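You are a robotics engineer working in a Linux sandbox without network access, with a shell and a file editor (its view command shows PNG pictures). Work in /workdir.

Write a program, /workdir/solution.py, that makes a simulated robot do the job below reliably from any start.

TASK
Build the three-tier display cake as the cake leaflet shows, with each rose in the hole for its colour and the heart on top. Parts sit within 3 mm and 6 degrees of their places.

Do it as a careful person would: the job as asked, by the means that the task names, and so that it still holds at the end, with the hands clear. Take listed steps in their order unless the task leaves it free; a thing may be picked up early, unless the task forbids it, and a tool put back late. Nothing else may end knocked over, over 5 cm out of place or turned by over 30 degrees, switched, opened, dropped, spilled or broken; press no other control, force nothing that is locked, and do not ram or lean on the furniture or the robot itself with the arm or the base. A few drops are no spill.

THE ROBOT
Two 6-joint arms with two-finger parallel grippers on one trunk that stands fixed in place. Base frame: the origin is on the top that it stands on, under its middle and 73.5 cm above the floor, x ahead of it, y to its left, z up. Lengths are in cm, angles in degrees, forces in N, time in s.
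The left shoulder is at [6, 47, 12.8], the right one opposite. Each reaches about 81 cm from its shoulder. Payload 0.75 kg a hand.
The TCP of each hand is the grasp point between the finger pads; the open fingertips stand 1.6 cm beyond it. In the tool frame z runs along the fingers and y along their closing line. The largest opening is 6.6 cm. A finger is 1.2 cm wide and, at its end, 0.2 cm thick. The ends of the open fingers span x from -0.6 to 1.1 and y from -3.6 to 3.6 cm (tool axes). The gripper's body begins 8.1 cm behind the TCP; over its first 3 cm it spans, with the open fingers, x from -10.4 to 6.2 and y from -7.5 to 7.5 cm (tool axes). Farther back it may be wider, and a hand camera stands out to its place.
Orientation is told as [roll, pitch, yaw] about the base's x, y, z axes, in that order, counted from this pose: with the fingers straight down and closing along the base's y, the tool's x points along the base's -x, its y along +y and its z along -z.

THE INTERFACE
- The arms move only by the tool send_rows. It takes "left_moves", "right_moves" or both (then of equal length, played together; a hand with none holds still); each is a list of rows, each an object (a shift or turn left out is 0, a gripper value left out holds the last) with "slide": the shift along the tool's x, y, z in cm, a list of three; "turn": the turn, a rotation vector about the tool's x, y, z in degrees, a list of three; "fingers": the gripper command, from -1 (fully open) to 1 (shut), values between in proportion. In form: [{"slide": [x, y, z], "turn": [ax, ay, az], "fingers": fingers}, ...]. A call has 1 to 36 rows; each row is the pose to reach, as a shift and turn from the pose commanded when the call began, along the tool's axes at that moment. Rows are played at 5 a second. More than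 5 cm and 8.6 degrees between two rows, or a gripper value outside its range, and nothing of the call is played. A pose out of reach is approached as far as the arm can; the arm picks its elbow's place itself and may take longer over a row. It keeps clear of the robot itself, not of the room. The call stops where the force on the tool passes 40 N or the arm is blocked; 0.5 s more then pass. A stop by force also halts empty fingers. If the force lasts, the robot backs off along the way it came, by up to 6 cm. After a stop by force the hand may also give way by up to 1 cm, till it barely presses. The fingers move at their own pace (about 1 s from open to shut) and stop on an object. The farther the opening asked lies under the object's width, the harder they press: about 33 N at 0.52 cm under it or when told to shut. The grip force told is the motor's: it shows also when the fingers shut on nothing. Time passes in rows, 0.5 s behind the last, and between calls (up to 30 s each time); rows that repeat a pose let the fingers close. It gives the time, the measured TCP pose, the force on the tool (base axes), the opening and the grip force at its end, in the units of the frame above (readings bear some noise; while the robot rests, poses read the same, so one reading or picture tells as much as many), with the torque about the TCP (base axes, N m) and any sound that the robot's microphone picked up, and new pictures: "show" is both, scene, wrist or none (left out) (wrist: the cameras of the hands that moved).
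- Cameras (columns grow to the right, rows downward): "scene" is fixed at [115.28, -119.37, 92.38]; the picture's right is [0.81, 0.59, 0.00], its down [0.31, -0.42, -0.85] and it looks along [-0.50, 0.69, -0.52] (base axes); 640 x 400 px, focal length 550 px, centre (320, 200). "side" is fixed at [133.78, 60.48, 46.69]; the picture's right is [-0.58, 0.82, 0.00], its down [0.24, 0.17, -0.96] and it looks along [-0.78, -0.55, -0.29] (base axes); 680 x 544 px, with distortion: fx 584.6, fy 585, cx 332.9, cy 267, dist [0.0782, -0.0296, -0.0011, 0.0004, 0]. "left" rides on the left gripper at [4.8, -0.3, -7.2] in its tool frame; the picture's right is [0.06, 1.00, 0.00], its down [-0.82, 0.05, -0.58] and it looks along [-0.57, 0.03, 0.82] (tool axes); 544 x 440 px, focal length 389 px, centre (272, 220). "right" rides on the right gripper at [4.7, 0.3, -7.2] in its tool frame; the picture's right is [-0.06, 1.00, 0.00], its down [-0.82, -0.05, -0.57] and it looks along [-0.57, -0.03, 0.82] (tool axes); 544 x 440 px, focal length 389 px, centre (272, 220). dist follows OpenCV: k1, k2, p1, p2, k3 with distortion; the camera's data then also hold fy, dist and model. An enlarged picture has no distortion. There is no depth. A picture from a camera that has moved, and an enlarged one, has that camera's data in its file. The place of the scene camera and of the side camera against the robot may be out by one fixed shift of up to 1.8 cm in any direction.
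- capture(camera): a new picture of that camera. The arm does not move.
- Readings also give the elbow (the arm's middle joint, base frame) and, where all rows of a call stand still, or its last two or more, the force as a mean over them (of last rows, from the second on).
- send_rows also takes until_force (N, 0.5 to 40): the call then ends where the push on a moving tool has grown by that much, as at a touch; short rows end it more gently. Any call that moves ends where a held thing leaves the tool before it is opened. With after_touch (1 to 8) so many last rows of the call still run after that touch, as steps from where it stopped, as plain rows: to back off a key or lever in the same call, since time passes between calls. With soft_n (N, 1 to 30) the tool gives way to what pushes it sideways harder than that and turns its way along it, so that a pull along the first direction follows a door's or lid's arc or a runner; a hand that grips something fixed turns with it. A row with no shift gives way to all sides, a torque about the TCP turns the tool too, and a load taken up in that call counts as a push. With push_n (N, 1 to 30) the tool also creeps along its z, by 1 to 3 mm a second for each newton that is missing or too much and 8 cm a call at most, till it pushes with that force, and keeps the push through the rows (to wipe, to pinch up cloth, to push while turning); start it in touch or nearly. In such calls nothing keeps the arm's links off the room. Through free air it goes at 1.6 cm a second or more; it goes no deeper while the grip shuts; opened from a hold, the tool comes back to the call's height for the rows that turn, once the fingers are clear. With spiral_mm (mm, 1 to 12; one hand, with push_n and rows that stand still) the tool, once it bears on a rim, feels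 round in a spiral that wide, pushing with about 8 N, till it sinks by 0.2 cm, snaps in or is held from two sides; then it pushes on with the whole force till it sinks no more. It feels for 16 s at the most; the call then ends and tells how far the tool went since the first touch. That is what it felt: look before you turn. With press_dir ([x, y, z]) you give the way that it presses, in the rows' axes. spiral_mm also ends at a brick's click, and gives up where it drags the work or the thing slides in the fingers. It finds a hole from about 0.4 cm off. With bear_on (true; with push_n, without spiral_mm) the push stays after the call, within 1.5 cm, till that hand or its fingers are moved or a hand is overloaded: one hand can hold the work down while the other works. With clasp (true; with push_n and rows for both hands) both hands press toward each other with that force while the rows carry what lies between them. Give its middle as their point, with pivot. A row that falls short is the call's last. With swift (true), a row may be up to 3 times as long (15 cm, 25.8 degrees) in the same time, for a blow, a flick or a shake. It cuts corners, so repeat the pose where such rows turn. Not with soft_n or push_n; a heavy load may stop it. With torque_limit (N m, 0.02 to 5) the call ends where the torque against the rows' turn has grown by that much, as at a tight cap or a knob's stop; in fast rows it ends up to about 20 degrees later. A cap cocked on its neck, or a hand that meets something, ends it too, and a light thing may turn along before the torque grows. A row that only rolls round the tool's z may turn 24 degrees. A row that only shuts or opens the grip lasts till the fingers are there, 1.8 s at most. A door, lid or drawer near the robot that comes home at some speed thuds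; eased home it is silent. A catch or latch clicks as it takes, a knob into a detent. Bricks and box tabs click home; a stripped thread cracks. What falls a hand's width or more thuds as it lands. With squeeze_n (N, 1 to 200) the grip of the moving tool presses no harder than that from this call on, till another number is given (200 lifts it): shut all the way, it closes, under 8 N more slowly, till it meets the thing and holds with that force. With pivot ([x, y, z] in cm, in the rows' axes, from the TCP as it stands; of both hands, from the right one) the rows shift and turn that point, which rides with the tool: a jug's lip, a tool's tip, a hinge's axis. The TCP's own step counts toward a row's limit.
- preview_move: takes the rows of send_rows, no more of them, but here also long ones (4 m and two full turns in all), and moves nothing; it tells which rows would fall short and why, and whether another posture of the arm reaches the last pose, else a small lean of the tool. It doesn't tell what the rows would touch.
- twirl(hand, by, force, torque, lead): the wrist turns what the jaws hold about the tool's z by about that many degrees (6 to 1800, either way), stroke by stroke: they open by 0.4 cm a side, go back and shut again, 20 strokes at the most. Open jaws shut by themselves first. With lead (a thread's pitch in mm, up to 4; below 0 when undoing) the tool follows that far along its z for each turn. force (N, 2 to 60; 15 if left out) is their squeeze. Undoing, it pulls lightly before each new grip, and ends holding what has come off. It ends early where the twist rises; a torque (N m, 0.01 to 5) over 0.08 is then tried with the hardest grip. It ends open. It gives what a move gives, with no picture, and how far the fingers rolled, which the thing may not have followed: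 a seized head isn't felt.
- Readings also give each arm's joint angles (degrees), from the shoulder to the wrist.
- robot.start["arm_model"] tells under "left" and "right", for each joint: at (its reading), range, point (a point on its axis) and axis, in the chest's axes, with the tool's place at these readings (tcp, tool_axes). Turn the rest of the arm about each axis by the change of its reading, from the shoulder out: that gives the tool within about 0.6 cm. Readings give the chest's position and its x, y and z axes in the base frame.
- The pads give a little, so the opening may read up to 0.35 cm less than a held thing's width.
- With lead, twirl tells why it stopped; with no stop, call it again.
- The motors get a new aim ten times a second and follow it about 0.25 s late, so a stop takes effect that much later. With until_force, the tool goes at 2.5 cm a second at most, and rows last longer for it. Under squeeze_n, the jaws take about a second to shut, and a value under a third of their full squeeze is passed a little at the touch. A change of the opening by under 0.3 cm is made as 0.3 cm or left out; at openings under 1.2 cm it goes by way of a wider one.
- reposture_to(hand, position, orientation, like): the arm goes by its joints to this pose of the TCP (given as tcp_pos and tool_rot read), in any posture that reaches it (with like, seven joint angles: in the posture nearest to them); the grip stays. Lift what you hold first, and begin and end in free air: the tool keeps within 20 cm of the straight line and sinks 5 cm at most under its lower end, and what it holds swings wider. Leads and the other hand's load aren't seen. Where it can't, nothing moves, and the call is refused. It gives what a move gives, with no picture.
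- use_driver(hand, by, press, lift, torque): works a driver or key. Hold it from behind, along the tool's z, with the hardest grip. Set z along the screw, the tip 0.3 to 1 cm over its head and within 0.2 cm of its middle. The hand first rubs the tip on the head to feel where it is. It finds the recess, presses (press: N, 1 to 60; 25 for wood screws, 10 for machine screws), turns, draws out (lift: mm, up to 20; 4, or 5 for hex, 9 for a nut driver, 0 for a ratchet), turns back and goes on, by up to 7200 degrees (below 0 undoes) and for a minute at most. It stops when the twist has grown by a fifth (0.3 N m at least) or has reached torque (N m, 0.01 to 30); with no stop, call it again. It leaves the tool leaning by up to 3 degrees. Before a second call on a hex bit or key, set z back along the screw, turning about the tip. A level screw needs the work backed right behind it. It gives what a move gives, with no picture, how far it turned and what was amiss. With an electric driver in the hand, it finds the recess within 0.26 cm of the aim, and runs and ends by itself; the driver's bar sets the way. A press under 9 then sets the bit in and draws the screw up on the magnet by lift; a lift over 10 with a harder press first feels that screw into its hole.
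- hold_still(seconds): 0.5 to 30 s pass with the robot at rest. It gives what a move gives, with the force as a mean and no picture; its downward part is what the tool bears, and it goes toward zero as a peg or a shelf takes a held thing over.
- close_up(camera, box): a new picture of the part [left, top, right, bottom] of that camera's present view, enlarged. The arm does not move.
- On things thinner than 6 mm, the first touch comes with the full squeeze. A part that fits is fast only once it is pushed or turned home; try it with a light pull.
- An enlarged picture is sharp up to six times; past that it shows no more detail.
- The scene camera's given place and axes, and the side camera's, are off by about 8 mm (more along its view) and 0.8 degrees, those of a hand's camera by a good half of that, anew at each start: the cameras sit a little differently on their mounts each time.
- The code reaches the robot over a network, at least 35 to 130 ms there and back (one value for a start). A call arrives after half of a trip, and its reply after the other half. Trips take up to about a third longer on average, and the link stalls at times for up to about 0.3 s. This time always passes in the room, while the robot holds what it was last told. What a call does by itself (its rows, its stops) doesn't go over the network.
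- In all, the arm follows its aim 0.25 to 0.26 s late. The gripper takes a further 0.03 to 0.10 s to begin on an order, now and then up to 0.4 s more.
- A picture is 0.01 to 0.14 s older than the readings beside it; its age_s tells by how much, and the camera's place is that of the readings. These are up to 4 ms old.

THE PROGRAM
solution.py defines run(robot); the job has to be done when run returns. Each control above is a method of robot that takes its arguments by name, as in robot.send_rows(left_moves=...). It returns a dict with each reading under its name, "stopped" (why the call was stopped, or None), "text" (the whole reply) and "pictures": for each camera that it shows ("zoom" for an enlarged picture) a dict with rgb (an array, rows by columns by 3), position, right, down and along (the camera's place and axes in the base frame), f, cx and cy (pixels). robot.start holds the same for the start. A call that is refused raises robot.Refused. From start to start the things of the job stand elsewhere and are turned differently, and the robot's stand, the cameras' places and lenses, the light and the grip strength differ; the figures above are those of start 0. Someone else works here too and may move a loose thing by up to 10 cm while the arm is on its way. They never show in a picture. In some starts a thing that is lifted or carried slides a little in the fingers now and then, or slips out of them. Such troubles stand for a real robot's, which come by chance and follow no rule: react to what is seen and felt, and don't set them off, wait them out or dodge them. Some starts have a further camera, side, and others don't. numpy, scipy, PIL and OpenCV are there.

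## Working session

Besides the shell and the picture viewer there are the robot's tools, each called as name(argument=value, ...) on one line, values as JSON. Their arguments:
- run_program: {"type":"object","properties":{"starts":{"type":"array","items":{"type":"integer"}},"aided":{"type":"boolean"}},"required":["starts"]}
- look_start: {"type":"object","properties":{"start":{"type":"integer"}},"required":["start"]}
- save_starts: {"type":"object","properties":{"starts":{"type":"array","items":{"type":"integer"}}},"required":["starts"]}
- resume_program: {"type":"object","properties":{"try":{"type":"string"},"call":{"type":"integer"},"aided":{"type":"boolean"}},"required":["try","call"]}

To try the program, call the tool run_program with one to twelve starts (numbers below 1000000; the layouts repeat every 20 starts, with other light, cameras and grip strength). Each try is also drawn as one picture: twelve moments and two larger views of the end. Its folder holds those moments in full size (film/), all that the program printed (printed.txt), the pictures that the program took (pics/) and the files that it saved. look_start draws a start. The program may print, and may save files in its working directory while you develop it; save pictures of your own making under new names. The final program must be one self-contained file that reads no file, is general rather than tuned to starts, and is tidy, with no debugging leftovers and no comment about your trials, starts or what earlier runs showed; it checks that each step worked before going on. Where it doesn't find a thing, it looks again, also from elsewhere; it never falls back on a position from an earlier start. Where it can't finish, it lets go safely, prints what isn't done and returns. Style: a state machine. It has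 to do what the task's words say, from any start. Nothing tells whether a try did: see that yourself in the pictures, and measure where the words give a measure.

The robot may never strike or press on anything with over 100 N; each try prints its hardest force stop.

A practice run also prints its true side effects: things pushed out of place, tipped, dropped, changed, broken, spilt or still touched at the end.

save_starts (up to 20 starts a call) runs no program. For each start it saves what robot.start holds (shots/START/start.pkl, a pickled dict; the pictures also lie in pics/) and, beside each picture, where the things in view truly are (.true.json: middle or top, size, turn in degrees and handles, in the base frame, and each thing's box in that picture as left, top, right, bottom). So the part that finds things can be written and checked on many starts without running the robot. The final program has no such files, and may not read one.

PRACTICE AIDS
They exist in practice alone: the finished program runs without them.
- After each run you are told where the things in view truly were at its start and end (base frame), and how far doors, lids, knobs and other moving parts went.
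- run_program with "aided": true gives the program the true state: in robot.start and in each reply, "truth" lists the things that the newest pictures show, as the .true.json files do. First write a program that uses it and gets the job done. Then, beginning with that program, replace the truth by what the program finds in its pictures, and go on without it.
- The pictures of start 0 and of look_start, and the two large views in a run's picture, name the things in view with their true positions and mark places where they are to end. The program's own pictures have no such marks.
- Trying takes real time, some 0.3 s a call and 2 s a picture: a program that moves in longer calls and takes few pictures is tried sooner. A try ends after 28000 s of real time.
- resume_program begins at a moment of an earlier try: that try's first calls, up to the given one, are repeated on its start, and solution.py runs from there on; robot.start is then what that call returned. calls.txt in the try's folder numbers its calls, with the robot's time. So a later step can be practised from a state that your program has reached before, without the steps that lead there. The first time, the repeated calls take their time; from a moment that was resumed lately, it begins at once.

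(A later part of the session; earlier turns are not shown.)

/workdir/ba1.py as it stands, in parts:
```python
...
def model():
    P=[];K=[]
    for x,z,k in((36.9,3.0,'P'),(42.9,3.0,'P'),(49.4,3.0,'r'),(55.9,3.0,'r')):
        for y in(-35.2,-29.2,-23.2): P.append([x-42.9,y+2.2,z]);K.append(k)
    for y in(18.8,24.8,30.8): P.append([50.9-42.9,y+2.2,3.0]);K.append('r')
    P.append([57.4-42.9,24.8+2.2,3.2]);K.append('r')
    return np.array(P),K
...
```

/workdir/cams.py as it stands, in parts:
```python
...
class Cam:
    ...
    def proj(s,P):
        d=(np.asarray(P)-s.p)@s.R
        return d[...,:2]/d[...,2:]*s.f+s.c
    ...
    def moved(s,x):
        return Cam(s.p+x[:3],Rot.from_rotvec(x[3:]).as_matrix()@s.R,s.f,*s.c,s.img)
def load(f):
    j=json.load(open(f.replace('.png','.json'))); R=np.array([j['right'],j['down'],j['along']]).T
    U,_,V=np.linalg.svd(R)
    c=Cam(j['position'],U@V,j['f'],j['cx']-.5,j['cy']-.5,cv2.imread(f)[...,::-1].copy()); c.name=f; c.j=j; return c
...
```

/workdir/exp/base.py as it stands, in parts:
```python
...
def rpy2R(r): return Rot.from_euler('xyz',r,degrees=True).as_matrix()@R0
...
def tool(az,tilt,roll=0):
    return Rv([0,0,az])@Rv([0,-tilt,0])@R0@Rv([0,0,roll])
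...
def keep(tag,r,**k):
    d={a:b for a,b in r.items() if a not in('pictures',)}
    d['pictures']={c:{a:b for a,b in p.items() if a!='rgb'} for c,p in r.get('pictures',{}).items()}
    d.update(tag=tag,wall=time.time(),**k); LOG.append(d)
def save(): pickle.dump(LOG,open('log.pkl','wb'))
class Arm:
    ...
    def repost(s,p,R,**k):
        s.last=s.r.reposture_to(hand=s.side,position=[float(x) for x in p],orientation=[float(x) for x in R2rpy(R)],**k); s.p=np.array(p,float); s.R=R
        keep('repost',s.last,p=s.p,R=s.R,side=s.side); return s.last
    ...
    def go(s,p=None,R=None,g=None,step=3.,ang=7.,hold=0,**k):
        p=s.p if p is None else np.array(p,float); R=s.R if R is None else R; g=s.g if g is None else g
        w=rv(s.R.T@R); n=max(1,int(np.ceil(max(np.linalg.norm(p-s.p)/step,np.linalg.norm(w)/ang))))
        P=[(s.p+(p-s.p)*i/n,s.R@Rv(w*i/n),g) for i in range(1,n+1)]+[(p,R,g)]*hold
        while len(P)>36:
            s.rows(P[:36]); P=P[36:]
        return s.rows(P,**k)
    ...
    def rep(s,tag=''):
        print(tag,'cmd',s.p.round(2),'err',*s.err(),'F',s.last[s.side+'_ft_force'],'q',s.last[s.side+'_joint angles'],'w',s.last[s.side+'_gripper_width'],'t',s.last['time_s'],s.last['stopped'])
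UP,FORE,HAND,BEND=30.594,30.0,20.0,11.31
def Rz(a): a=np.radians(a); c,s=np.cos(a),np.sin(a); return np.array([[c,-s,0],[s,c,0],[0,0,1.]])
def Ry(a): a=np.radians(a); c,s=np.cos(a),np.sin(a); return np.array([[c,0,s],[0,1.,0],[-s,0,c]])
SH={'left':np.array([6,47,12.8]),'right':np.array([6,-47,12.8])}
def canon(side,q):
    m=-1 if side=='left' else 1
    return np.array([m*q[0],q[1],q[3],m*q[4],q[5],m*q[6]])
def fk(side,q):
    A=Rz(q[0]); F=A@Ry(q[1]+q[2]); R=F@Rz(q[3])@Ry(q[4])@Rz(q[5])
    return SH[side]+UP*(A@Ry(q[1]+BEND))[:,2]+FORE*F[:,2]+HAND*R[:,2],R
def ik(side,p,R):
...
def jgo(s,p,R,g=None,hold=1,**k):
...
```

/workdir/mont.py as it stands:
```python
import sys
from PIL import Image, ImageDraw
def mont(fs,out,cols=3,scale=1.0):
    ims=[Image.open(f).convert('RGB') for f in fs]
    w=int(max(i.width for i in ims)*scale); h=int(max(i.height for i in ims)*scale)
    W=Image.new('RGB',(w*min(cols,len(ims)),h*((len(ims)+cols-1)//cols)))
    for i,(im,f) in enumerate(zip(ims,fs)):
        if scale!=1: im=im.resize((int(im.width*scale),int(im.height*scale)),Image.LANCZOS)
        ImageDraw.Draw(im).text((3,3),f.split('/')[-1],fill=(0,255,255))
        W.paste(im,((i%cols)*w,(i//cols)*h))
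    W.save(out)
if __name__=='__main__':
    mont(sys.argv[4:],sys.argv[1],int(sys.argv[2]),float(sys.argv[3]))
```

```bash
cd /workdir; cat > em1.py <<'E'
from cams import *
import pickle,glob,sys
sys.path.insert(0,'exp'); from base import *
from scipy.optimize import least_squares
res=pickle.load(open('ba2.pkl','rb'))
def data(s,side):
    log=pickle.load(open(f'runs/005_start{s}/log.pkl','rb')); o=[]
    for f,r in res.items():
        if r['s']!=s or side not in f: continue
        c=load(f)
        for e in log:
            p=e['pictures'].get(side)
            if p is not None and np.abs(p['position']-c.p).max()<.02:
                q=canon(side,e[side+'_joint angles']); qc=ik(side,e['p'],e['R'])
                o.append(dict(c=c,r=r,q=q,qc=qc,p=np.array(e[side+'_tcp_pos']),R=rpy2R(e[side+'_tool_rot']),f=f)); break
    return o
if __name__=='__main__':
  np.set_printoptions(linewidth=200,suppress=True,precision=1)
  for s,side in((6,'right'),(7,'right')):
    print(s,side)
    for d in data(s,side):
        x=d['r']['x']; dR=Rot.from_rotvec(x[3:]).as_matrix(); tcp=d['c'].p+x[:3]+dR@(d['p']-d['c'].p)-d['p']
        A=Rz(d['q'][0])
        print(d['f'][-13:-10],'q',d['q'].round(),'q-qc',d['q']-d['qc'],'rot(arm)',A.T@np.degrees(x[3:]),'tcp(arm)',A.T@tcp, 'fk',np.abs(fk(side,d['q'])[0]-d['p']).max().round(2))
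E
python3 em1.py
```

```text
6 right
007 q [ 25.   5.  78. -10. 106. -58.] q-qc [-0.2  0.4  0.8  0.   0.   0.5] rot(arm) [-3.5 -1.2 -2.3] tcp(arm) [0.4 0.8 0.1] fk 0.03
009 q [  20.   38.   48.   -0.  104. -116.] q-qc [ 0.3  0.6  0.9 -0.3  0.2  0.4] rot(arm) [-2.4 -0.3 -2.4] tcp(arm) [0.5 0.3 0.2] fk 0.11
010 q [  13.   12.   81.    6.   85. -126.] q-qc [ 0.1  1.6  0.3 -0.1 -0.1  0.2] rot(arm) [-2.6  0.4 -1. ] tcp(arm) [0.5 0.4 0.2] fk 0.06
011 q [  37.    8.   73.  -17.   85. -102.] q-qc [-0.6  1.5  0.8  0.5 -0.1 -0.8] rot(arm) [-2.5 -1.9 -1.8] tcp(arm) [-0.   0.8  0. ] fk 0.07
013 q [  10.   -9.  113.   14.   46. -143.] q-qc [-0.3  1.7 -0.2  0.2  0.  -0.5] rot(arm) [-1.   0.5 -0.3] tcp(arm) [0.4 0.5 0. ] fk 0.1
016 q [ 43.  13.  73.  -6.  76. 148.] q-qc [-0.3  0.1  1.2  0.1 -0.3 -0.5] rot(arm) [-2.3 -2.2 -1.6] tcp(arm) [-0.1  0.3  0.1] fk 0.06
019 q [  -4.   -2.  108.   30.   59. -162.] q-qc [ 0.3  1.4 -0.1 -0.4  0.2  0.5] rot(arm) [-1.3  0.9 -1.1] tcp(arm) [ 0.   0.4 -0.3] fk 0.09
022 q [ 18. -23. 113.  23.  69.  74.] q-qc [-0.3  1.  -0.1 -0.1  0.1 -0.2] rot(arm) [-0.6 -0.3 -2. ] tcp(arm) [ 0.3 -0.  -0.2] fk 0.07
025 q [ 20.   6.  84.  -1.  99. -65.] q-qc [-0.4  0.5  0.8  0.2 -0.2  0.4] rot(arm) [-3.   0.3 -1.5] tcp(arm) [0.7 0.4 0.2] fk 0.08
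026 q [ 20.  18.  60. -14.  95. -97.] q-qc [0.4 0.7 0.7 0.  0.4 0.2] rot(arm) [-2.5 -3.3 -2. ] tcp(arm) [-0.6  0.8  0.3] fk 0.04
030 q [ 16.  -7. 112.  31.  51. 149.] q-qc [ 0.4  1.1  0.3 -0.  -0.1 -0.7] rot(arm) [-1.7 -1.  -1. ] tcp(arm) [-0.2  0.5 -0.4] fk 0.04
035 q [  28.   18.   64.   -7.   89. -123.] q-qc [-0.5  0.6  0.9  0.1 -0.1  0.3] rot(arm) [-1.9 -2.5 -1.9] tcp(arm) [-0.3  0.4  0.1] fk 0.06
036 q [ 42. -32. 137. -47.  40. -62.] q-qc [-0.6  1.2 -0.2  0.3 -0.1 -0.5] rot(arm) [-0.5 -1.5  0.3] tcp(arm) [0.7 0.3 0.1] fk 0.07
037 q [ 20.   7.  83.  -4.  94. -42.] q-qc [ 0.2  0.4  0.9 -0.  -0.1 -0.7] rot(arm) [-3.3 -1.2 -1.8] tcp(arm) [0.3 0.7 0.2] fk 0.02
039 q [   1.   -1.   99.   11.   54. -155.] q-qc [ 0.5  1.5 -0.  -0.3  0.4  0.2] rot(arm) [-0.8  0.2 -1.5] tcp(arm) [ 0.2  0.5 -0. ] fk 0.07
040 q [   1.   23.   52.    0.  108. -101.] q-qc [-0.4  0.1  1.6  0.  -0.7 -0.4] rot(arm) [-2.3  0.8 -1.6] tcp(arm) [ 0.9  0.8 -0.1] fk 0.04
042 q [ 46. -26. 121. -40.  68. -50.] q-qc [-0.5  0.7  0.1  0.7  0.1 -0.4] rot(arm) [-2.1 -1.4 -1. ] tcp(arm) [0.9 0.7 0.4] fk 0.05
043 q [ 16.  -5.  90.   4.  84. -52.] q-qc [ 0.3  0.5  0.6 -0.3  0.2  0.2] rot(arm) [-2.1 -0.5 -1.8] tcp(arm) [0.2 0.6 0. ] fk 0.06
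044 q [ -3.  20.  52.  12. 119. -91.] q-qc [ 0.1  0.2  1.2 -0.2 -0.4  0.2] rot(arm) [-2.2  0.3 -2.6] tcp(arm) [ 0.2  0.4 -0.1] fk 0.03
046 q [ 10. -16. 117.  15.  66. -34.] q-qc [-0.1  0.8  0.1 -0.2  0.4  0.1] rot(arm) [-0.9 -0.  -1.5] tcp(arm) [ 0.3  0.3 -0.1] fk 0.06
047 q [  20.   32.   47.    2.  108. -112.] q-qc [-0.3  0.3  1.4  0.1 -0.5  0.3] rot(arm) [-2.4  0.7 -1.5] tcp(arm) [ 0.6  0.5 -0.2] fk 0.05
049 q [  -4.   -2.  111.   16.   52. -123.] q-qc [ 0.4  1.4  0.2 -0.5 -0.1  0.3] rot(arm) [-1.   0.4 -1.1] tcp(arm) [ 0.1  0.5 -0. ] fk 0.08
7 right
007 q [ 25.   5.  78. -10. 106. -58.] q-qc [-0.1  0.2  1.1  0.  -0.3  0.5] rot(arm) [-4.5 -1.3  0.4] tcp(arm) [0.7 0.4 0.4] fk 0.06
009 q [  20.   38.   48.    0.  103. -116.] q-qc [ 0.2  0.5  1.1  0.  -0.1  0.4] rot(arm) [-2.7 -1.9  0.2] tcp(arm) [0.8 0.3 0.2] fk 0.07
010 q [  13.   12.   81.    6.   85. -126.] q-qc [ 0.   1.6  0.3 -0.3 -0.3  0.4] rot(arm) [-2.3 -1.6  0.8] tcp(arm) [0.9 0.2 0.1] fk 0.06
011 q [  38.    8.   74.  -17.   84. -101.] q-qc [-0.1  1.1  1.9  0.3 -0.6 -0.1] rot(arm) [-4.  -2.8  0.7] tcp(arm) [0.2 0.7 0.3] fk 0.06
013 q [  10.   -9.  113.   13.   46. -142.] q-qc [ 0.2  1.4  0.  -0.4  0.3  0.6] rot(arm) [-1.9 -1.3  1.7] tcp(arm) [0.7 0.5 0.3] fk 0.08
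016 q [ 43.  13.  73.  -6.  76. 148.] q-qc [-0.2  0.4  1.1  0.  -0.3 -0.2] rot(arm) [-2.6 -1.7  1. ] tcp(arm) [0.1 0.9 0.1] fk 0.07
019 q [  -4.   -2.  108.   30.   59. -162.] q-qc [ 0.2  1.4 -0.3 -0.5  0.3  0.5] rot(arm) [-1.9 -0.9  1.5] tcp(arm) [0.6 0.6 0.1] fk 0.07
022 q [ 18. -23. 113.  23.  69.  74.] q-qc [-0.6  1.   0.   0.2  0.2 -0.7] rot(arm) [-2.4  0.   0.9] tcp(arm) [ 0.1  0.3 -0.2] fk 0.05
025 q [ 20.   6.  84.  -1.  99. -65.] q-qc [-0.4  0.5  0.8  0.1 -0.1  0.4] rot(arm) [-3.9 -0.7  1.2] tcp(arm) [1.  0.  0.3] fk 0.07
026 q [ 20.  18.  60. -14.  95. -96.] q-qc [0.1 0.7 0.8 0.1 0.1 0.4] rot(arm) [-2.8 -1.8  0.1] tcp(arm) [0.7 0.4 0.4] fk 0.06
030 q [ 16.  -7. 112.  31.  51. 149.] q-qc [ 0.1  1.2  0.3 -0.1  0.  -0.9] rot(arm) [-2.  -1.3  1.6] tcp(arm) [ 0.2  0.8 -0. ] fk 0.06
035 q [  29.   18.   64.   -7.   89. -123.] q-qc [-0.2  0.6  0.7  0.1  0.2  0.2] rot(arm) [-3.2 -3.7  0.6] tcp(arm) [0.1 0.6 0.5] fk 0.04
036 q [ 42. -32. 137. -47.  40. -62.] q-qc [-0.3  0.8 -0.1  0.3  0.4 -0.5] rot(arm) [-3.1 -1.1  1.7] tcp(arm) [1.1 0.4 1. ] fk 0.08
037 q [ 20.   7.  83.  -4.  94. -42.] q-qc [ 0.3  0.3  0.9 -0.1 -0.  -0.3] rot(arm) [-4.7 -1.6  0.8] tcp(arm) [0.4 0.2 0.3] fk 0.06
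039 q [   0.   -1.   99.   11.   53. -155.] q-qc [ 0.3  1.5  0.1 -0.4  0.3  0.5] rot(arm) [-1.6 -1.5  1. ] tcp(arm) [0.5 0.6 0.3] fk 0.08
040 q [   2.   23.   51.    0.  108. -101.] q-qc [-0.3  0.5  0.9  0.  -0.  -0.5] rot(arm) [-2.6 -0.7  0.8] tcp(arm) [ 1.3  0.5 -0. ] fk 0.09
042 q [ 46. -26. 120. -40.  68. -50.] q-qc [-0.6  0.9  0.   0.8 -0.2 -0.8] rot(arm) [-4.7 -0.9  0.8] tcp(arm) [1.1 0.6 0.9] fk 0.04
043 q [ 17.  -6.  90.   3.  84. -52.] q-qc [ 0.5  0.4  0.7 -0.4  0.1  0.2] rot(arm) [-3.7 -0.9  0.7] tcp(arm) [0.7 0.  0.2] fk 0.04
044 q [ -3.  21.  52.  12. 120. -91.] q-qc [ 0.1  0.8  0.3 -0.3  0.2  0.1] rot(arm) [-3.1 -0.7  0.4] tcp(arm) [ 1.1  0.6 -0.1] fk 0.08
046 q [ 10. -15. 116.  15.  66. -35.] q-qc [-0.1  1.4 -0.2 -0.2  0.1 -0.1] rot(arm) [-3.3 -1.1  0.6] tcp(arm) [ 0.2 -0.1 -0.1] fk 0.05
047 q [  20.   32.   47.    2.  108. -112.] q-qc [-0.3  0.3  1.3 -0.  -0.5  0.1] rot(arm) [-2.5 -0.7  1. ] tcp(arm) [ 1.1  0.4 -0.2] fk 0.05
049 q [  -4.   -2.  111.   16.   53. -123.] q-qc [-0.   1.1  0.2 -0.5  0.4  0.2] rot(arm) [-1.8 -1.3  1.6] tcp(arm) [0.8 0.4 0. ] fk 0.05
```

```bash
cd /workdir; cat > em2.py <<'E'
from em1 import *
import ba1
np.set_printoptions(linewidth=200,suppress=True,precision=2)
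def axes(side,q):
    A=Rz(q[0]); F=A@Ry(q[1]+q[2]); W=F@Rz(q[3]); R=W@Ry(q[4])@Rz(q[5])
    s=SH[side]; e=s+UP*(A@Ry(q[1]+BEND))[:,2]; w=e+FORE*F[:,2]
    ax=np.array([[0,0,1],A[:,1],A[:,1],F[:,2],W[:,1],R[:,2]]); pt=np.array([s,s,e,w,w,w])
    # gravity torques
    M=[(.8,(s+e)/2+[0,0,0]),(.35,e+12*F[:,2]),(.5,e+25*F[:,2]),(.9,w+R@[-1.2,0,9])]
    start=[0,0,1,2,3,3]
    tau=np.array([sum(np.cross(c-pt[j],[0,0,-9.8*m])@ax[j] for m,c in M[start[j]:]) for j in range(6)])/100
    return ax,pt,tau
def Jtcp(d,side):
    ax,pt,tau=axes(side,d['q']); return np.vstack([np.cross(ax,d['p']-pt).T,ax.T]),tau
def feats(d,side,kind):
    J,tau=Jtcp(d,side); R=d['R']; q=np.radians(d['q']); Z=np.zeros((3,3))
    cols=[np.block([[R,Z],[Z,Z]])[:,:3]*.5, np.vstack([np.cross(R.T,d['p']-d['c'].p).T,R])*.008]
    if 'o' in kind: cols.append(J*.03)
    if 'g' in kind: cols.append(J*tau/[1,5,3,.3,.7,.1]*.03)
    if 'b' in kind: cols.append(J*np.tanh(tau/.03)*.01)
    if 'd' in kind: cols.append(J*np.tanh((d['qc']-d['q']+[0,.9,.5,0,0,0])/.2)*.01)
    if 's' in kind: cols+= [J*np.sin(q)*.03,J*np.cos(q)*.03]
    if 'S' in kind: cols+= [J*np.sin(2*q)*.02,J*np.cos(2*q)*.02]
    I=np.diag([1,1,1,.05,.05,.05])
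    if 'c' in kind: cols.append(I*.7)
    if 't' in kind: cols.append(np.vstack([Z,R])*.05)
    if 'p' in kind: cols+=[I*.3*v for v in (d['p']-[45,np.sign(SH[side][1])*30,20])/15]
    if 'q' in kind: cols+=[I*.3*v for v in q-np.radians([0,10,80,0,80,0])]
    return np.hstack(cols)
def info(d):
    r=d['r']; c=d['c']; 
    P=np.vstack([PB+[*r['off'],0],tp(r['B'],0),tp(r['M'],1)])[r['ids']]
    def cam(e):
        dR=Rot.from_rotvec(e[3:]).as_matrix(); return Cam(d['p']+e[:3]+dR@(c.p-d['p']),dR@c.R,c.f,*c.c)
    s=least_squares(lambda e:np.r_[(cam(e).proj(P)-r['uv']).ravel()/.5,e[:3]/3,e[3:]*5],np.zeros(6),loss='soft_l1')
    return s.x,s.jac.T@s.jac,np.abs(s.fun[:-6]).mean()/2
PB=ba1.model()[0]; PB[15,2]=3.2
def tp(c,kind):
    o=[]
    for r,a,z in (((4.58,90,7.0),(7.5,90,7.0),(7.5,30,7.0)) if kind==0 else((2.82,90,6.5),(4.3,30,6.5))):
        for k in range(3):
            t=np.radians(a+c[2]+120*k); o.append([c[0]+r*np.cos(t),c[1]+r*np.sin(t),z])
    return np.array(o)
if __name__=='__main__':
  DD={}
  for s in(2,6,7):
    side='right'; D=data(s,side)
    for d in D: d['e'],d['H'],d['res']=info(d)
    DD[s]=D; print(s,len(D),np.median([d['res'] for d in D]), np.median([np.sqrt(np.diag(np.linalg.inv(d['H']))) for d in D],0)*[1,1,1,57,57,57])
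  for kind in('o','og','ogb','ogd','ogs','ogsS','ogsd','ogsdb','c','ct','ctp','ctq','ogct','ogctp','ogsct'):
    E=[]
    for s,D in DD.items():
        X=[feats(d,side,kind) for d in D]; W=[np.linalg.inv(np.linalg.inv(d['H'])+np.diag([.05,.05,.05,.002,.002,.002])**2) for d in D]
        A=[x.T@w@x for x,w in zip(X,W)]; b=[x.T@w@d['e'] for x,w,d in zip(X,W,D)]
        for i,d in enumerate(D):
            th=np.linalg.solve(sum(A)-A[i]+np.eye(len(b[0])),sum(b)-b[i]); E.append(d['e']-X[i]@th)
    print(kind,np.sqrt(np.mean(np.square(E),0))*[1,1,1,57,57,57])
E
python3 em2.py
```

```text
2 22 0.18327761057490904 [0.14 0.09 0.11 0.29 0.39 0.15]
6 22 0.6318322030949407 [0.18 0.1  0.12 0.31 0.42 0.15]
7 22 0.6007902522070534 [0.14 0.1  0.1  0.28 0.36 0.15]
o [0.39 0.22 0.15 0.56 0.93 0.38]
og [0.41 0.18 0.15 0.49 0.95 0.37]
ogb [0.4  0.19 0.15 0.49 0.96 0.38]
ogd [0.4  0.19 0.16 0.5  0.95 0.38]
ogs [0.42 0.18 0.15 0.48 0.98 0.4 ]
ogsS [0.42 0.18 0.18 0.49 0.98 0.52]
ogsd [0.42 0.18 0.16 0.48 0.97 0.39]
ogsdb [0.42 0.19 0.17 0.47 0.97 0.4 ]
c [0.41 0.23 0.22 0.61 1.12 0.51]
ct [0.41 0.23 0.22 0.62 1.11 0.51]
ctp [0.39 0.23 0.25 0.51 0.91 0.51]
ctq [0.4  0.19 0.14 0.47 0.9  0.42]
ogct [0.41 0.18 0.14 0.44 0.94 0.35]
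ogctp [0.36 0.18 0.14 0.43 0.82 0.4 ]
ogsct [0.39 0.19 0.14 0.48 0.93 0.36]
```

```bash
cd /workdir; cat > ba3.py <<'E'
from ba1 import *
from scipy.sparse import lil_matrix
import em2
np.set_printoptions(linewidth=200,suppress=True,precision=2)
res=pickle.load(open('ba2.pkl','rb'))
for s in(2,6,7):
    F=[f for f in res if res[f]['s']==s]; C=[load(f) for f in F]; r=res[F[0]]
    P0=np.vstack([em2.PB+[*r['off'],0],em2.tp(r['B'],0),em2.tp(r['M'],1)]); N=P0.size
    w=np.ones(P0.shape)*.3; w[16:25]=20
    def fun(x):
        P=P0+x[:N].reshape(-1,3); o=[]
        for i,(f,c) in enumerate(zip(F,C)):
            y=x[N+6*i:N+6+6*i]; r=res[f]
            o+= [(c.moved(y).proj(P[r['ids']])-r['uv']).ravel(),y[:3]/3,y[3:]*5]
        return np.concatenate(o+[x[:N]*w.ravel()])
    x=np.r_[np.zeros(N),np.concatenate([res[f]['x'] for f in F])]
    S=lil_matrix((len(fun(x)),len(x))); k=0
    for i,f in enumerate(F):
        ids=res[f]['ids']; n=2*len(ids)+6; S[k:k+n,N+6*i:N+6+6*i]=1
        for j,t in enumerate(ids): S[k+2*j:k+2*j+2,3*t:3*t+3]=1
        k+=n
    for j in range(N): S[k+j,j]=1
    q=least_squares(fun,x,jac_sparsity=S,loss='cauchy',max_nfev=60,x_scale=np.r_[np.ones(N),np.tile([1,1,1,.03,.03,.03],len(F))]); x=q.x
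    print(s,np.median(np.abs(q.fun))); print(x[:N].reshape(-1,3).T)
E
time python3 ba3.py
```

```text
2 0.1797741478567354
[[-0.01 -0.03 -0.05 -0.01 -0.03 -0.04 -0.   -0.02 -0.04 -0.01 -0.03 -0.04 -0.08 -0.1  -0.05  0.02  0.01  0.   -0.01  0.    0.03  0.01 -0.01  0.   -0.01  0.01  0.03  0.04  0.02  0.01  0.07]
 [-0.01 -0.01 -0.01 -0.   -0.   -0.01  0.   -0.01 -0.01  0.02  0.02  0.01  0.08  0.1   0.07  0.01  0.01 -0.01 -0.    0.   -0.02 -0.01  0.01 -0.01  0.    0.02 -0.05 -0.03  0.01 -0.   -0.08]
 [-0.   -0.02 -0.02  0.05  0.04  0.03 -0.03 -0.04 -0.04  0.   -0.    0.    0.03 -0.01 -0.03  0.02 -0.03  0.01  0.01 -0.03  0.04  0.04 -0.   -0.01  0.02 -0.01 -0.03 -0.02  0.   -0.04  0.04]]
6 0.22405142643774947
[[-0.01 -0.05 -0.01 -0.    0.    0.    0.   -0.05 -0.13  0.01 -0.04 -0.11 -0.2  -0.09 -0.02  0.02  0.02  0.04 -0.03 -0.01  0.11 -0.   -0.02  0.08  0.03  0.    0.02  0.04  0.03  0.01  0.1 ]
 [-0.05 -0.09  0.03 -0.03  0.    0.   -0.   -0.02 -0.05  0.05  0.01  0.03  0.05  0.1   0.12 -0.01  0.01  0.01 -0.01  0.    0.02  0.02  0.02  0.03 -0.01 -0.01 -0.04 -0.01  0.01 -0.02 -0.1 ]
 [-0.02  0.03  0.01  0.02  0.    0.   -0.06 -0.03 -0.01 -0.    0.04  0.05  0.07 -0.02 -0.05  0.04 -0.02  0.01  0.02 -0.05  0.04  0.04  0.   -0.   -0.01 -0.05 -0.   -0.05  0.   -0.03  0.05]]
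7 0.213981550111896
[[-0.02 -0.05 -0.09 -0.01 -0.   -0.11 -0.01 -0.06 -0.12 -0.02 -0.06 -0.11 -0.2  -0.15 -0.02  0.    0.03  0.04 -0.01  0.01  0.15  0.02 -0.02  0.12  0.02  0.01  0.05  0.05  0.04  0.03  0.1 ]
 [-0.05 -0.06 -0.1  -0.01 -0.01 -0.07  0.01  0.   -0.02  0.05  0.02  0.04  0.04  0.12  0.12 -0.01  0.03  0.03 -0.02  0.01  0.03 -0.    0.03  0.05 -0.01  0.04 -0.07 -0.04  0.02 -0.01 -0.12]
 [-0.04 -0.01  0.01  0.02 -0.01  0.08 -0.01 -0.04 -0.03  0.03  0.02  0.01  0.03 -0.   -0.08  0.07 -0.03  0.01  0.01 -0.05  0.05  0.05 -0.   -0.   -0.   -0.    0.02 -0.06 -0.01 -0.02  0.02]]
real	0m12.720s
user	0m6.358s
sys	0m0.257s
```

```bash
cd /workdir; python3 -c "
import pickle
for s in range(20):
    d=pickle.load(open(f'shots/{s}/start.pkl','rb'))['pictures']
    print(s,[(k,p['rgb'].shape[:2],p['f'],p['cx'],p['cy'],list(p.get('dist',[]))and [round(float(x),3) for x in p['dist'][:2]]) for k,p in d.items() if k!='side'])
"; cat runs/005_start6/pics/009_right.json
```

```text
0 [('scene', (400, 640), 549.5, 320.0, 200.0, []), ('right', (440, 544), 388.6, 272.0, 220.0, []), ('left', (440, 544), 388.6, 272.0, 220.0, [])]
1 [('scene', (400, 640), 549.5, 320.0, 200.0, []), ('right', (440, 544), 388.6, 272.0, 220.0, []), ('left', (440, 544), 388.6, 272.0, 220.0, [])]
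2 [('scene', (400, 640), 549.5, 320.0, 200.0, []), ('right', (440, 544), 388.6, 272.0, 220.0, []), ('left', (440, 544), 388.6, 272.0, 220.0, [])]
3 [('scene', (400, 640), 401.0, 320.0, 200.0, []), ('right', (440, 544), 388.6, 272.0, 220.0, []), ('left', (440, 544), 388.6, 272.0, 220.0, [])]
4 [('scene', (400, 640), 491.5, 320.0, 200.0, []), ('right', (440, 544), 388.6, 272.0, 220.0, []), ('left', (440, 544), 388.6, 272.0, 220.0, [])]
5 [('scene', (400, 640), 549.5, 320.0, 200.0, []), ('right', (440, 544), 388.6, 272.0, 220.0, []), ('left', (440, 544), 388.6, 272.0, 220.0, [])]
6 [('scene', (400, 640), 514.2, 320.0, 200.0, []), ('right', (440, 544), 388.6, 272.0, 220.0, []), ('left', (440, 544), 388.6, 272.0, 220.0, [])]
7 [('scene', (400, 640), 549.5, 320.0, 200.0, []), ('right', (440, 544), 388.6, 272.0, 220.0, []), ('left', (440, 544), 388.6, 272.0, 220.0, [])]
8 [('scene', (400, 640), 426.1, 320.0, 200.0, []), ('right', (440, 544), 388.6, 272.0, 220.0, []), ('left', (440, 544), 388.6, 272.0, 220.0, [])]
9 [('scene', (400, 640), 480.5, 320.0, 200.0, []), ('right', (440, 544), 388.6, 272.0, 220.0, []), ('left', (440, 544), 388.6, 272.0, 220.0, [])]
10 [('scene', (400, 640), 498.7, 320.0, 200.0, []), ('right', (440, 544), 388.6, 272.0, 220.0, []), ('left', (440, 544), 388.6, 272.0, 220.0, [])]
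11 [('scene', (400, 640), 480.0, 320.0, 200.0, []), ('right', (440, 544), 388.6, 272.0, 220.0, []), ('left', (440, 544), 388.6, 272.0, 220.0, [])]
12 [('scene', (400, 640), 534.5, 320.0, 200.0, []), ('right', (440, 544), 388.6, 272.0, 220.0, []), ('left', (440, 544), 388.6, 272.0, 220.0, [])]
13 [('scene', (400, 640), 416.4, 320.0, 200.0, []), ('right', (440, 544), 388.6, 272.0, 220.0, []), ('left', (440, 544), 388.6, 272.0, 220.0, [])]
14 [('scene', (400, 640), 549.5, 320.0, 200.0, []), ('right', (440, 544), 388.6, 272.0, 220.0, []), ('left', (440, 544), 388.6, 272.0, 220.0, [])]
15 [('scene', (400, 640), 390.1, 320.0, 200.0, []), ('right', (440, 544), 388.6, 272.0, 220.0, []), ('left', (440, 544), 388.6, 272.0, 220.0, [])]
16 [('scene', (400, 640), 347.2, 320.0, 200.0, []), ('right', (440, 544), 388.6, 272.0, 220.0, []), ('left', (440, 544), 388.6, 272.0, 220.0, [])]
17 [('scene', (400, 640), 430.0, 320.0, 200.0, []), ('right', (440, 544), 388.6, 272.0, 220.0, []), ('left', (440, 544), 388.6, 272.0, 220.0, [])]
18 [('scene', (400, 640), 379.2, 320.0, 200.0, []), ('right', (440, 544), 388.6, 272.0, 220.0, []), ('left', (440, 544), 388.6, 272.0, 220.0, [])]
19 [('scene', (400, 640), 489.7, 320.0, 200.0, []), ('right', (440, 544), 388.6, 272.0, 220.0, []), ('left', (440, 544), 388.6, 272.0, 220.0, [])]
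{"position": [57.06, -33.2, 22.09], "right": [-0.7261, -0.6702, 0.1535], "down": [-0.4592, 0.6389, 0.6173], "along": [-0.5117, 0.3777, -0.7717], "f": 388.6, "cx": 272.0, "cy": 220.0, "age_s": 0.091}
```

```bash
cd /workdir; cat > ba4.py <<'E'
from ba1 import *
from scipy.sparse import lil_matrix
import em2
np.set_printoptions(linewidth=200,suppress=True,precision=3)
res=pickle.load(open('ba2.pkl','rb'))
for s in(2,6,7):
  for side in('right','left'):
    F=[f for f in res if res[f]['s']==s and side in f]; C=[load(f) for f in F]; r=res[F[0]]
    N=10
    def fun(x,use):
        P=np.vstack([em2.PB+[*r['off'],0],em2.tp(np.add(r['B'],x[4:7]),0),em2.tp(np.add(r['M'],x[7:10]),1)]); o=[]
        for i,(f,c) in enumerate(zip(F,C)):
            y=x[N+6*i:N+6+6*i]; rr=res[f]
            n=(c.moved(y).proj(P[rr['ids']])-c.c)/c.f
            uv=n*(1+use*x[1]*(n*n).sum(1,keepdims=True))*c.f*(1+use*x[0])+c.c+use*x[2:4]
            o+= [(uv-rr['uv']).ravel(),y[:3]/3,y[3:]*5]
        return np.concatenate(o+[x[:N]*[1,1,.05,.05,5,5,1,5,5,1]])
    for use in(0,1):
        x=np.r_[np.zeros(N),np.concatenate([res[f]['x'] for f in F])]
        S=lil_matrix((len(fun(x,0)),len(x))); k=0; S[:,:N]=1
        for i,f in enumerate(F):
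            ids=res[f]['ids']; n=2*len(ids)+6; S[k:k+n,N+6*i:N+6+6*i]=1; k+=n
        q=least_squares(fun,x,args=(use,),jac_sparsity=S,loss='cauchy',max_nfev=60,x_scale='jac'); x=q.x
        print(s,side,use,np.median(np.abs(q.fun)).round(2),q.cost.round(),x[:N])
E
time python3 ba4.py
```

```text
2 right 0 0.15 17.0 [-0.006  0.     0.     0.     0.214  0.054  0.642  0.     0.     0.   ]
2 right 1 0.14 17.0 [0.    0.001 0.131 0.036 0.205 0.046 0.636 0.    0.    0.   ]
2 left 0 0.29 78.0 [-0.007  0.     0.     0.    -0.073 -0.052 -0.445  0.069 -0.073 -0.41 ]
2 left 1 0.28 77.0 [ 0.003  0.006 -0.156 -0.048 -0.061 -0.01  -0.404  0.085 -0.069 -0.393]
6 right 0 0.18 32.0 [0.001 0.    0.    0.    0.324 0.172 0.402 0.    0.    0.   ]
6 right 1 0.2 36.0 [-0.001  0.002  0.005  0.142  0.266  0.158  0.547  0.     0.     0.   ]
6 left 0 0.33 85.0 [-0.001  0.     0.     0.    -0.042 -0.084 -0.914  0.118 -0.102 -0.476]
6 left 1 0.33 85.0 [ 0.004 -0.006 -0.268  0.178 -0.036 -0.049 -0.849  0.117 -0.083 -0.448]
7 right 0 0.18 33.0 [-0.011  0.     0.     0.     0.359  0.194  0.313  0.     0.     0.   ]
7 right 1 0.19 34.0 [-0.001  0.002  0.176  0.053  0.351  0.194  0.336  0.     0.     0.   ]
7 left 0 0.32 81.0 [-0.034  0.     0.     0.     0.008 -0.075 -0.965  0.143 -0.094 -0.559]
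7 left 1 0.31 82.0 [ 0.004 -0.005 -0.305  0.095  0.006 -0.03  -0.869  0.134 -0.079 -0.567]
real	0m22.618s
user	0m15.604s
sys	0m0.253s
```

```bash
cd /workdir; cat >> exp/base.py <<'E'
def pix(c,P):
    d=np.array(P)-c['position']; z=d@c['along']; return np.array([c['cx']+c['f']*(d@c['right'])/z, c['cy']+c['f']*(d@c['down'])/z]),c['f']/z
def zoom(robot,name,c,P,half):
    (u,v),k=pix(c,P); H,W=c['rgb'].shape[:2]; h=half*k; w=h*W/H
    u=np.clip(u,w,W-w); v=np.clip(v,h,H-h)
    r=robot.close_up(camera=name,box=[int(u-w),int(v-h),int(u+w),int(v+h)]); keep('zoom',r); return r['pictures']['zoom']
E
cat > exp/e3.py <<'E'
def run(robot):
    L=Arm(robot,'left'); R=Arm(robot,'right')
    L.repost([36,35,30],tool(-15,0)); R.repost([33,-40,30],tool(15,0))
    sd=robot.start['pictures']['side']
    for P in([58.3,0.8,4.5],[61.1,7.5,3],[38.5,17.5,4.5]): zoom(robot,'side',sd,P,7)
    # holes from above
    L.jgo([47,18,22],tool(-35,10,180),show='wrist'); c=L.last['pictures']['left']; zoom(robot,'left',c,[38.5,17.5,6.5],7)
    L.jgo([50,26,24],tool(-25,25,180),show='wrist'); c=L.last['pictures']['left']; zoom(robot,'left',c,[52,28,2],8)
    R.jgo([44,-7,20],tool(48,35,165),show='wrist'); c=R.last['pictures']['right']; zoom(robot,'right',c,[43,-5,7],7)
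    R.jgo([45,-45,30],tool(0,0))
    for g in(1,.7,.4,0,-.5,-1): R.go(g=g,hold=3,show='wrist'); R.rep()
    # left gripper level over the table, seen by the right hand from above
    L.jgo([52,20,30],tool(-40,40))
    L.jgo([56,-2,24],tool(-50,85,0)); L.rep()
    for roll,g in((0,-1),(90,-1),(90,1),(-160,-1)):
        L.jgo([56,-2,24],tool(-50,85,roll),g=g,hold=5); L.rep()
        zoom(robot,'side',sd,[52,3,24],12); zoom(robot,'scene',robot.start['pictures']['scene'],[52,3,24],12)
    save()
E
cat exp/base.py exp/e3.py > solution.py
```

```text
(no output)
```

run_program(starts=[6])

```text
start 6: the program crashed; ended at 3 s after 5 calls; force stops 0; side effects: none; picture: runs/006_start6/film.png
truly, at the start (base frame, cm): bottom tier middle [42.5, -2.5, 4.1], turned 90.0 degrees; pillar middle [40.3, -39.7, 4.5], turned -98.0 degrees; pillar middle [45.7, -38.4, 4.5], turned -129.0 degrees; pillar middle [36.0, -24.0, 4.7], turned -27.0 degrees; pillar middle [31.4, -39.4, 4.5], turned 166.0 degrees; pillar middle [32.3, -34.7, 4.5], turned -160.0 degrees; red rose middle [63.2, -14.3, 3.0], turned 55.0 degrees; red rose middle [45.5, -24.3, 2.3], turned -86.0 degrees; middle tier middle [38.5, 17.5, 4.9], turned 90.0 degrees; red rose middle [54.6, 13.6, 3.0], turned 134.0 degrees; pink rose middle [30.5, -28.9, 1.8], turned -98.0 degrees; pink rose middle [41.8, -30.0, 3.4], turned 133.0 degrees; pillar middle [58.3, 0.8, 4.5], turned 24.0 degrees; pink rose middle [61.1, 7.5, 3.0], turned -80.0 degrees; yellow rose middle [39.2, -18.5, 3.0], turned 37.0 degrees; yellow rose middle [42.1, -24.1, 3.4], turned -95.0 degrees
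truly, at the end (base frame, cm): bottom tier middle [42.5, -2.5, 4.1], turned 90.0 degrees; pillar middle [40.3, -39.7, 4.5], turned -98.0 degrees; pillar middle [45.7, -38.4, 4.5], turned -129.0 degrees; pillar middle [36.0, -24.0, 4.7], turned -27.0 degrees; pillar middle [31.4, -39.4, 4.5], turned 166.0 degrees; pillar middle [32.3, -34.7, 4.5], turned -160.0 degrees; red rose middle [63.2, -14.3, 3.0], turned 55.0 degrees; red rose middle [45.5, -24.3, 2.3], turned -86.0 degrees; middle tier middle [38.5, 17.5, 4.9], turned 90.0 degrees; red rose middle [54.6, 13.6, 3.0], turned 134.0 degrees; pink rose middle [30.5, -28.9, 1.8], turned -98.0 degrees; pink rose middle [41.8, -30.0, 3.4], turned 133.0 degrees; pillar middle [58.3, 0.8, 4.5], turned 24.0 degrees; pink rose middle [61.1, 7.5, 3.0], turned -80.0 degrees; yellow rose middle [39.2, -18.5, 3.0], turned 37.0 degrees; yellow rose middle [42.1, -24.1, 3.4], turned -95.0 degrees
no ik [47, 18, 22]
Traceback (most recent call last):
  File "solution.py", line 85, in run
    L.jgo([47,18,22],tool(-35,10,180),show='wrist'); c=L.last['pictures']['left']; zoom(robot,'left',c,[38.5,17.5,6.5],7)
                                                       ~~~~~~~~~~~~~~~~~~^^^^^^^^
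KeyError: 'left'
```

```bash
cd /workdir; python3 - <<'E'
s=open('exp/e3.py').read()
s=s.replace("L.jgo([47,18,22],tool(-35,10,180)","L.jgo([38,17,20],tool(-40,-22,0)").replace("L.jgo([50,26,24],tool(-25,25,180)","L.jgo([50,28,18],tool(-25,-15,0)").replace("R.jgo([44,-7,20],tool(48,35,165)","R.jgo([48,-20,30],tool(40,10)); R.jgo([46,-6,20],tool(48,30,160)")
open('exp/e3.py','w').write(s)
E
cat exp/base.py exp/e3.py > solution.py; python3 -c "
import sys; sys.path.insert(0,'exp'); from base import *
for s,p,t in(('left',[38,17,20],(-40,-22,0)),('left',[50,28,18],(-25,-15,0)),('right',[46,-6,20],(48,30,160)),('right',[48,-20,30],(40,10)),('left',[56,-2,24],(-50,85,-160)),('left',[52,20,30],(-40,40))): print(ik(s,p,tool(*t)))"
```

```text
[-42.69263596  33.67641332  48.45831806  -1.16248296 119.83820314
  -3.07528241]
[-23.51584409  38.90941903  41.60696316   0.42202    114.47822626
   1.60847151]
[ 45.222627    23.12087614  68.24231165   1.62521545  58.67620233
 156.74918091]
[ 32.19393191  28.7340662   34.57586769   1.41153131 106.7760804
  -7.28141694]
[ -42.21074041   33.42227775   73.61728246 -146.74525583   14.25354546
  -11.75536355]
[-27.39638351   9.72640112  72.67704986  -9.45469033  58.63257082
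  14.67359432]
```

```bash
cd /workdir; sed -i 's/\[56,-2,24\],tool(-50,85,/[54,0,28],tool(-52,55,/; s/\[52,3,24\],12/[51,4,32],12/g; s/((0,-1),(90,-1),(90,1),(-160,-1))/((-10,-1),(-10,1),(80,-1),(80,1))/' exp/e3.py; cat exp/base.py exp/e3.py > solution.py; python3 -c "
import sys; sys.path.insert(0,'exp'); from base import *
print(ik('left',[54,0,28],tool(-52,55,80)))"
```

```text
[-41.96027803  32.99369084  47.8439069  -11.61603719  45.17171536
  94.04413739]
```

run_program(starts=[6])

```text
start 6: the program ran to its end; ended at 46 s after 34 calls; force stops 0; side effects: none; picture: runs/007_start6/film.png
truly, at the start (base frame, cm): bottom tier middle [42.5, -2.5, 4.1], turned 90.0 degrees; pillar middle [40.3, -39.7, 4.5], turned -98.0 degrees; pillar middle [45.7, -38.4, 4.5], turned -129.0 degrees; pillar middle [36.0, -24.0, 4.7], turned -27.0 degrees; pillar middle [31.4, -39.4, 4.5], turned 166.0 degrees; pillar middle [32.3, -34.7, 4.5], turned -160.0 degrees; red rose middle [63.2, -14.3, 3.0], turned 55.0 degrees; red rose middle [45.5, -24.3, 2.3], turned -86.0 degrees; middle tier middle [38.5, 17.5, 4.9], turned 90.0 degrees; red rose middle [54.6, 13.6, 3.0], turned 134.0 degrees; pink rose middle [30.5, -28.9, 1.8], turned -98.0 degrees; pink rose middle [41.8, -30.0, 3.4], turned 133.0 degrees; pillar middle [58.3, 0.8, 4.5], turned 24.0 degrees; pink rose middle [61.1, 7.5, 3.0], turned -80.0 degrees; yellow rose middle [39.2, -18.5, 3.0], turned 37.0 degrees; yellow rose middle [42.1, -24.1, 3.4], turned -95.0 degrees
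truly, at the end (base frame, cm): bottom tier middle [42.5, -2.5, 4.1], turned 90.0 degrees; pillar middle [40.3, -39.7, 4.5], turned -98.0 degrees; pillar middle [45.7, -38.4, 4.5], turned -129.0 degrees; pillar middle [36.0, -24.0, 4.7], turned -27.0 degrees; pillar middle [31.4, -39.4, 4.5], turned 166.0 degrees; pillar middle [32.3, -34.7, 4.5], turned -160.0 degrees; red rose middle [63.2, -14.3, 3.0], turned 55.0 degrees; red rose middle [45.5, -24.3, 2.3], turned -86.0 degrees; middle tier middle [38.5, 17.5, 4.9], turned 90.0 degrees; red rose middle [54.6, 13.6, 3.0], turned 134.0 degrees; pink rose middle [30.5, -28.9, 1.8], turned -98.0 degrees; pink rose middle [41.8, -30.0, 3.4], turned 133.0 degrees; pillar middle [58.3, 0.8, 4.5], turned 24.0 degrees; pink rose middle [61.1, 7.5, 3.0], turned -80.0 degrees; yellow rose middle [39.2, -18.5, 3.0], turned 37.0 degrees; yellow rose middle [42.1, -24.1, 3.4], turned -95.0 degrees
 cmd [ 45. -45.  30.] err [ 0.29  0.26 -1.22] [-0.   2.3  0.2] F [2.2, 0.6, -0.6] q [3.2, 10.0, 0.0, 65.6, 0.1, 106.7, 3.0] w 0.0 t 21.5 None
 cmd [ 45. -45.  30.] err [ 0.29  0.26 -1.22] [-0.   2.3  0.2] F [1.5, -0.2, -0.5] q [3.2, 10.0, 0.0, 65.6, 0.1, 106.7, 3.0] w 1.01 t 23.1 None
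 cmd [ 45. -45.  30.] err [ 0.29  0.26 -1.22] [-0.   2.3  0.3] F [0.8, 0.7, 0.3] q [3.2, 10.0, 0.0, 65.6, 0.1, 106.7, 3.0] w 1.99 t 24.7 None
 cmd [ 45. -45.  30.] err [ 0.29  0.26 -1.22] [-0.   2.3  0.3] F [0.9, -0.5, 0.0] q [3.2, 10.0, 0.0, 65.6, 0.1, 106.7, 3.0] w 3.29 t 26.3 None
 cmd [ 45. -45.  30.] err [ 0.29  0.26 -1.22] [-0.   2.3  0.3] F [0.7, 0.6, 0.6] q [3.2, 10.0, 0.0, 65.6, 0.1, 106.7, 3.0] w 4.9 t 27.9 None
 cmd [ 45. -45.  30.] err [ 0.29  0.26 -1.22] [-0.   2.3  0.3] F [1.3, 0.8, 1.0] q [3.2, 10.0, 0.0, 65.6, 0.1, 106.7, 3.0] w 6.61 t 29.8 None
 cmd [54.  0. 28.] err [ 0.03  0.3  -1.67] [ 1.7  1.4 -0.1] F [-2.7, 3.9, -1.9] q [41.8, 33.6, 0.0, 48.9, 11.5, 45.8, -14.3] w 6.61 t 34.2 None
 cmd [54.  0. 28.] err [ 0.09  0.17 -1.53] [ 1.5  1.1 -0.1] F [-3.2, 2.9, -2.7] q [41.8, 33.8, 0.0, 48.5, 11.7, 45.7, -4.6] w 6.61 t 36.2 None
 cmd [54.  0. 28.] err [ 0.12  0.06 -1.48] [ 1.   1.1 -0.1] F [1.3, -0.4, 0.6] q [41.8, 33.8, 0.0, 48.6, 12.1, 45.3, -4.6] w 0.0 t 39.0 None
 cmd [54.  0. 28.] err [ 0.16  0.14 -1.43] [1.  1.3 0.2] F [-0.4, 1.1, -0.2] q [41.8, 33.9, 0.0, 48.3, 11.6, 45.6, -94.0] w 6.61 t 43.3 None
 cmd [54.  0. 28.] err [ 0.29  0.18 -1.38] [1.1 0.8 0.3] F [0.9, -1.1, 0.7] q [41.8, 33.9, 0.0, 48.3, 11.2, 45.2, -93.9] w 0.0 t 46.2 None
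```

```bash
cd /workdir/runs/007_start6/pics; ls | grep png | tr '\n' ' '; python3 ../../../mont.py ../../../v/a.png 3 1 $(ls *zoom.png | sed -n '1,6p;7p;11p;13p')
```

```text
000_left.png 000_right.png 000_scene.png 000_side.png 003_zoom.png 004_zoom.png 005_zoom.png 006_left.png 008_zoom.png 009_left.png 010_zoom.png 014_right.png 015_zoom.png 018_right.png 019_right.png 020_right.png 022_right.png 023_right.png 024_right.png 030_zoom.png 031_zoom.png 033_zoom.png 034_zoom.png 037_zoom.png 038_zoom.png 040_zoom.png 041_zoom.png 
```

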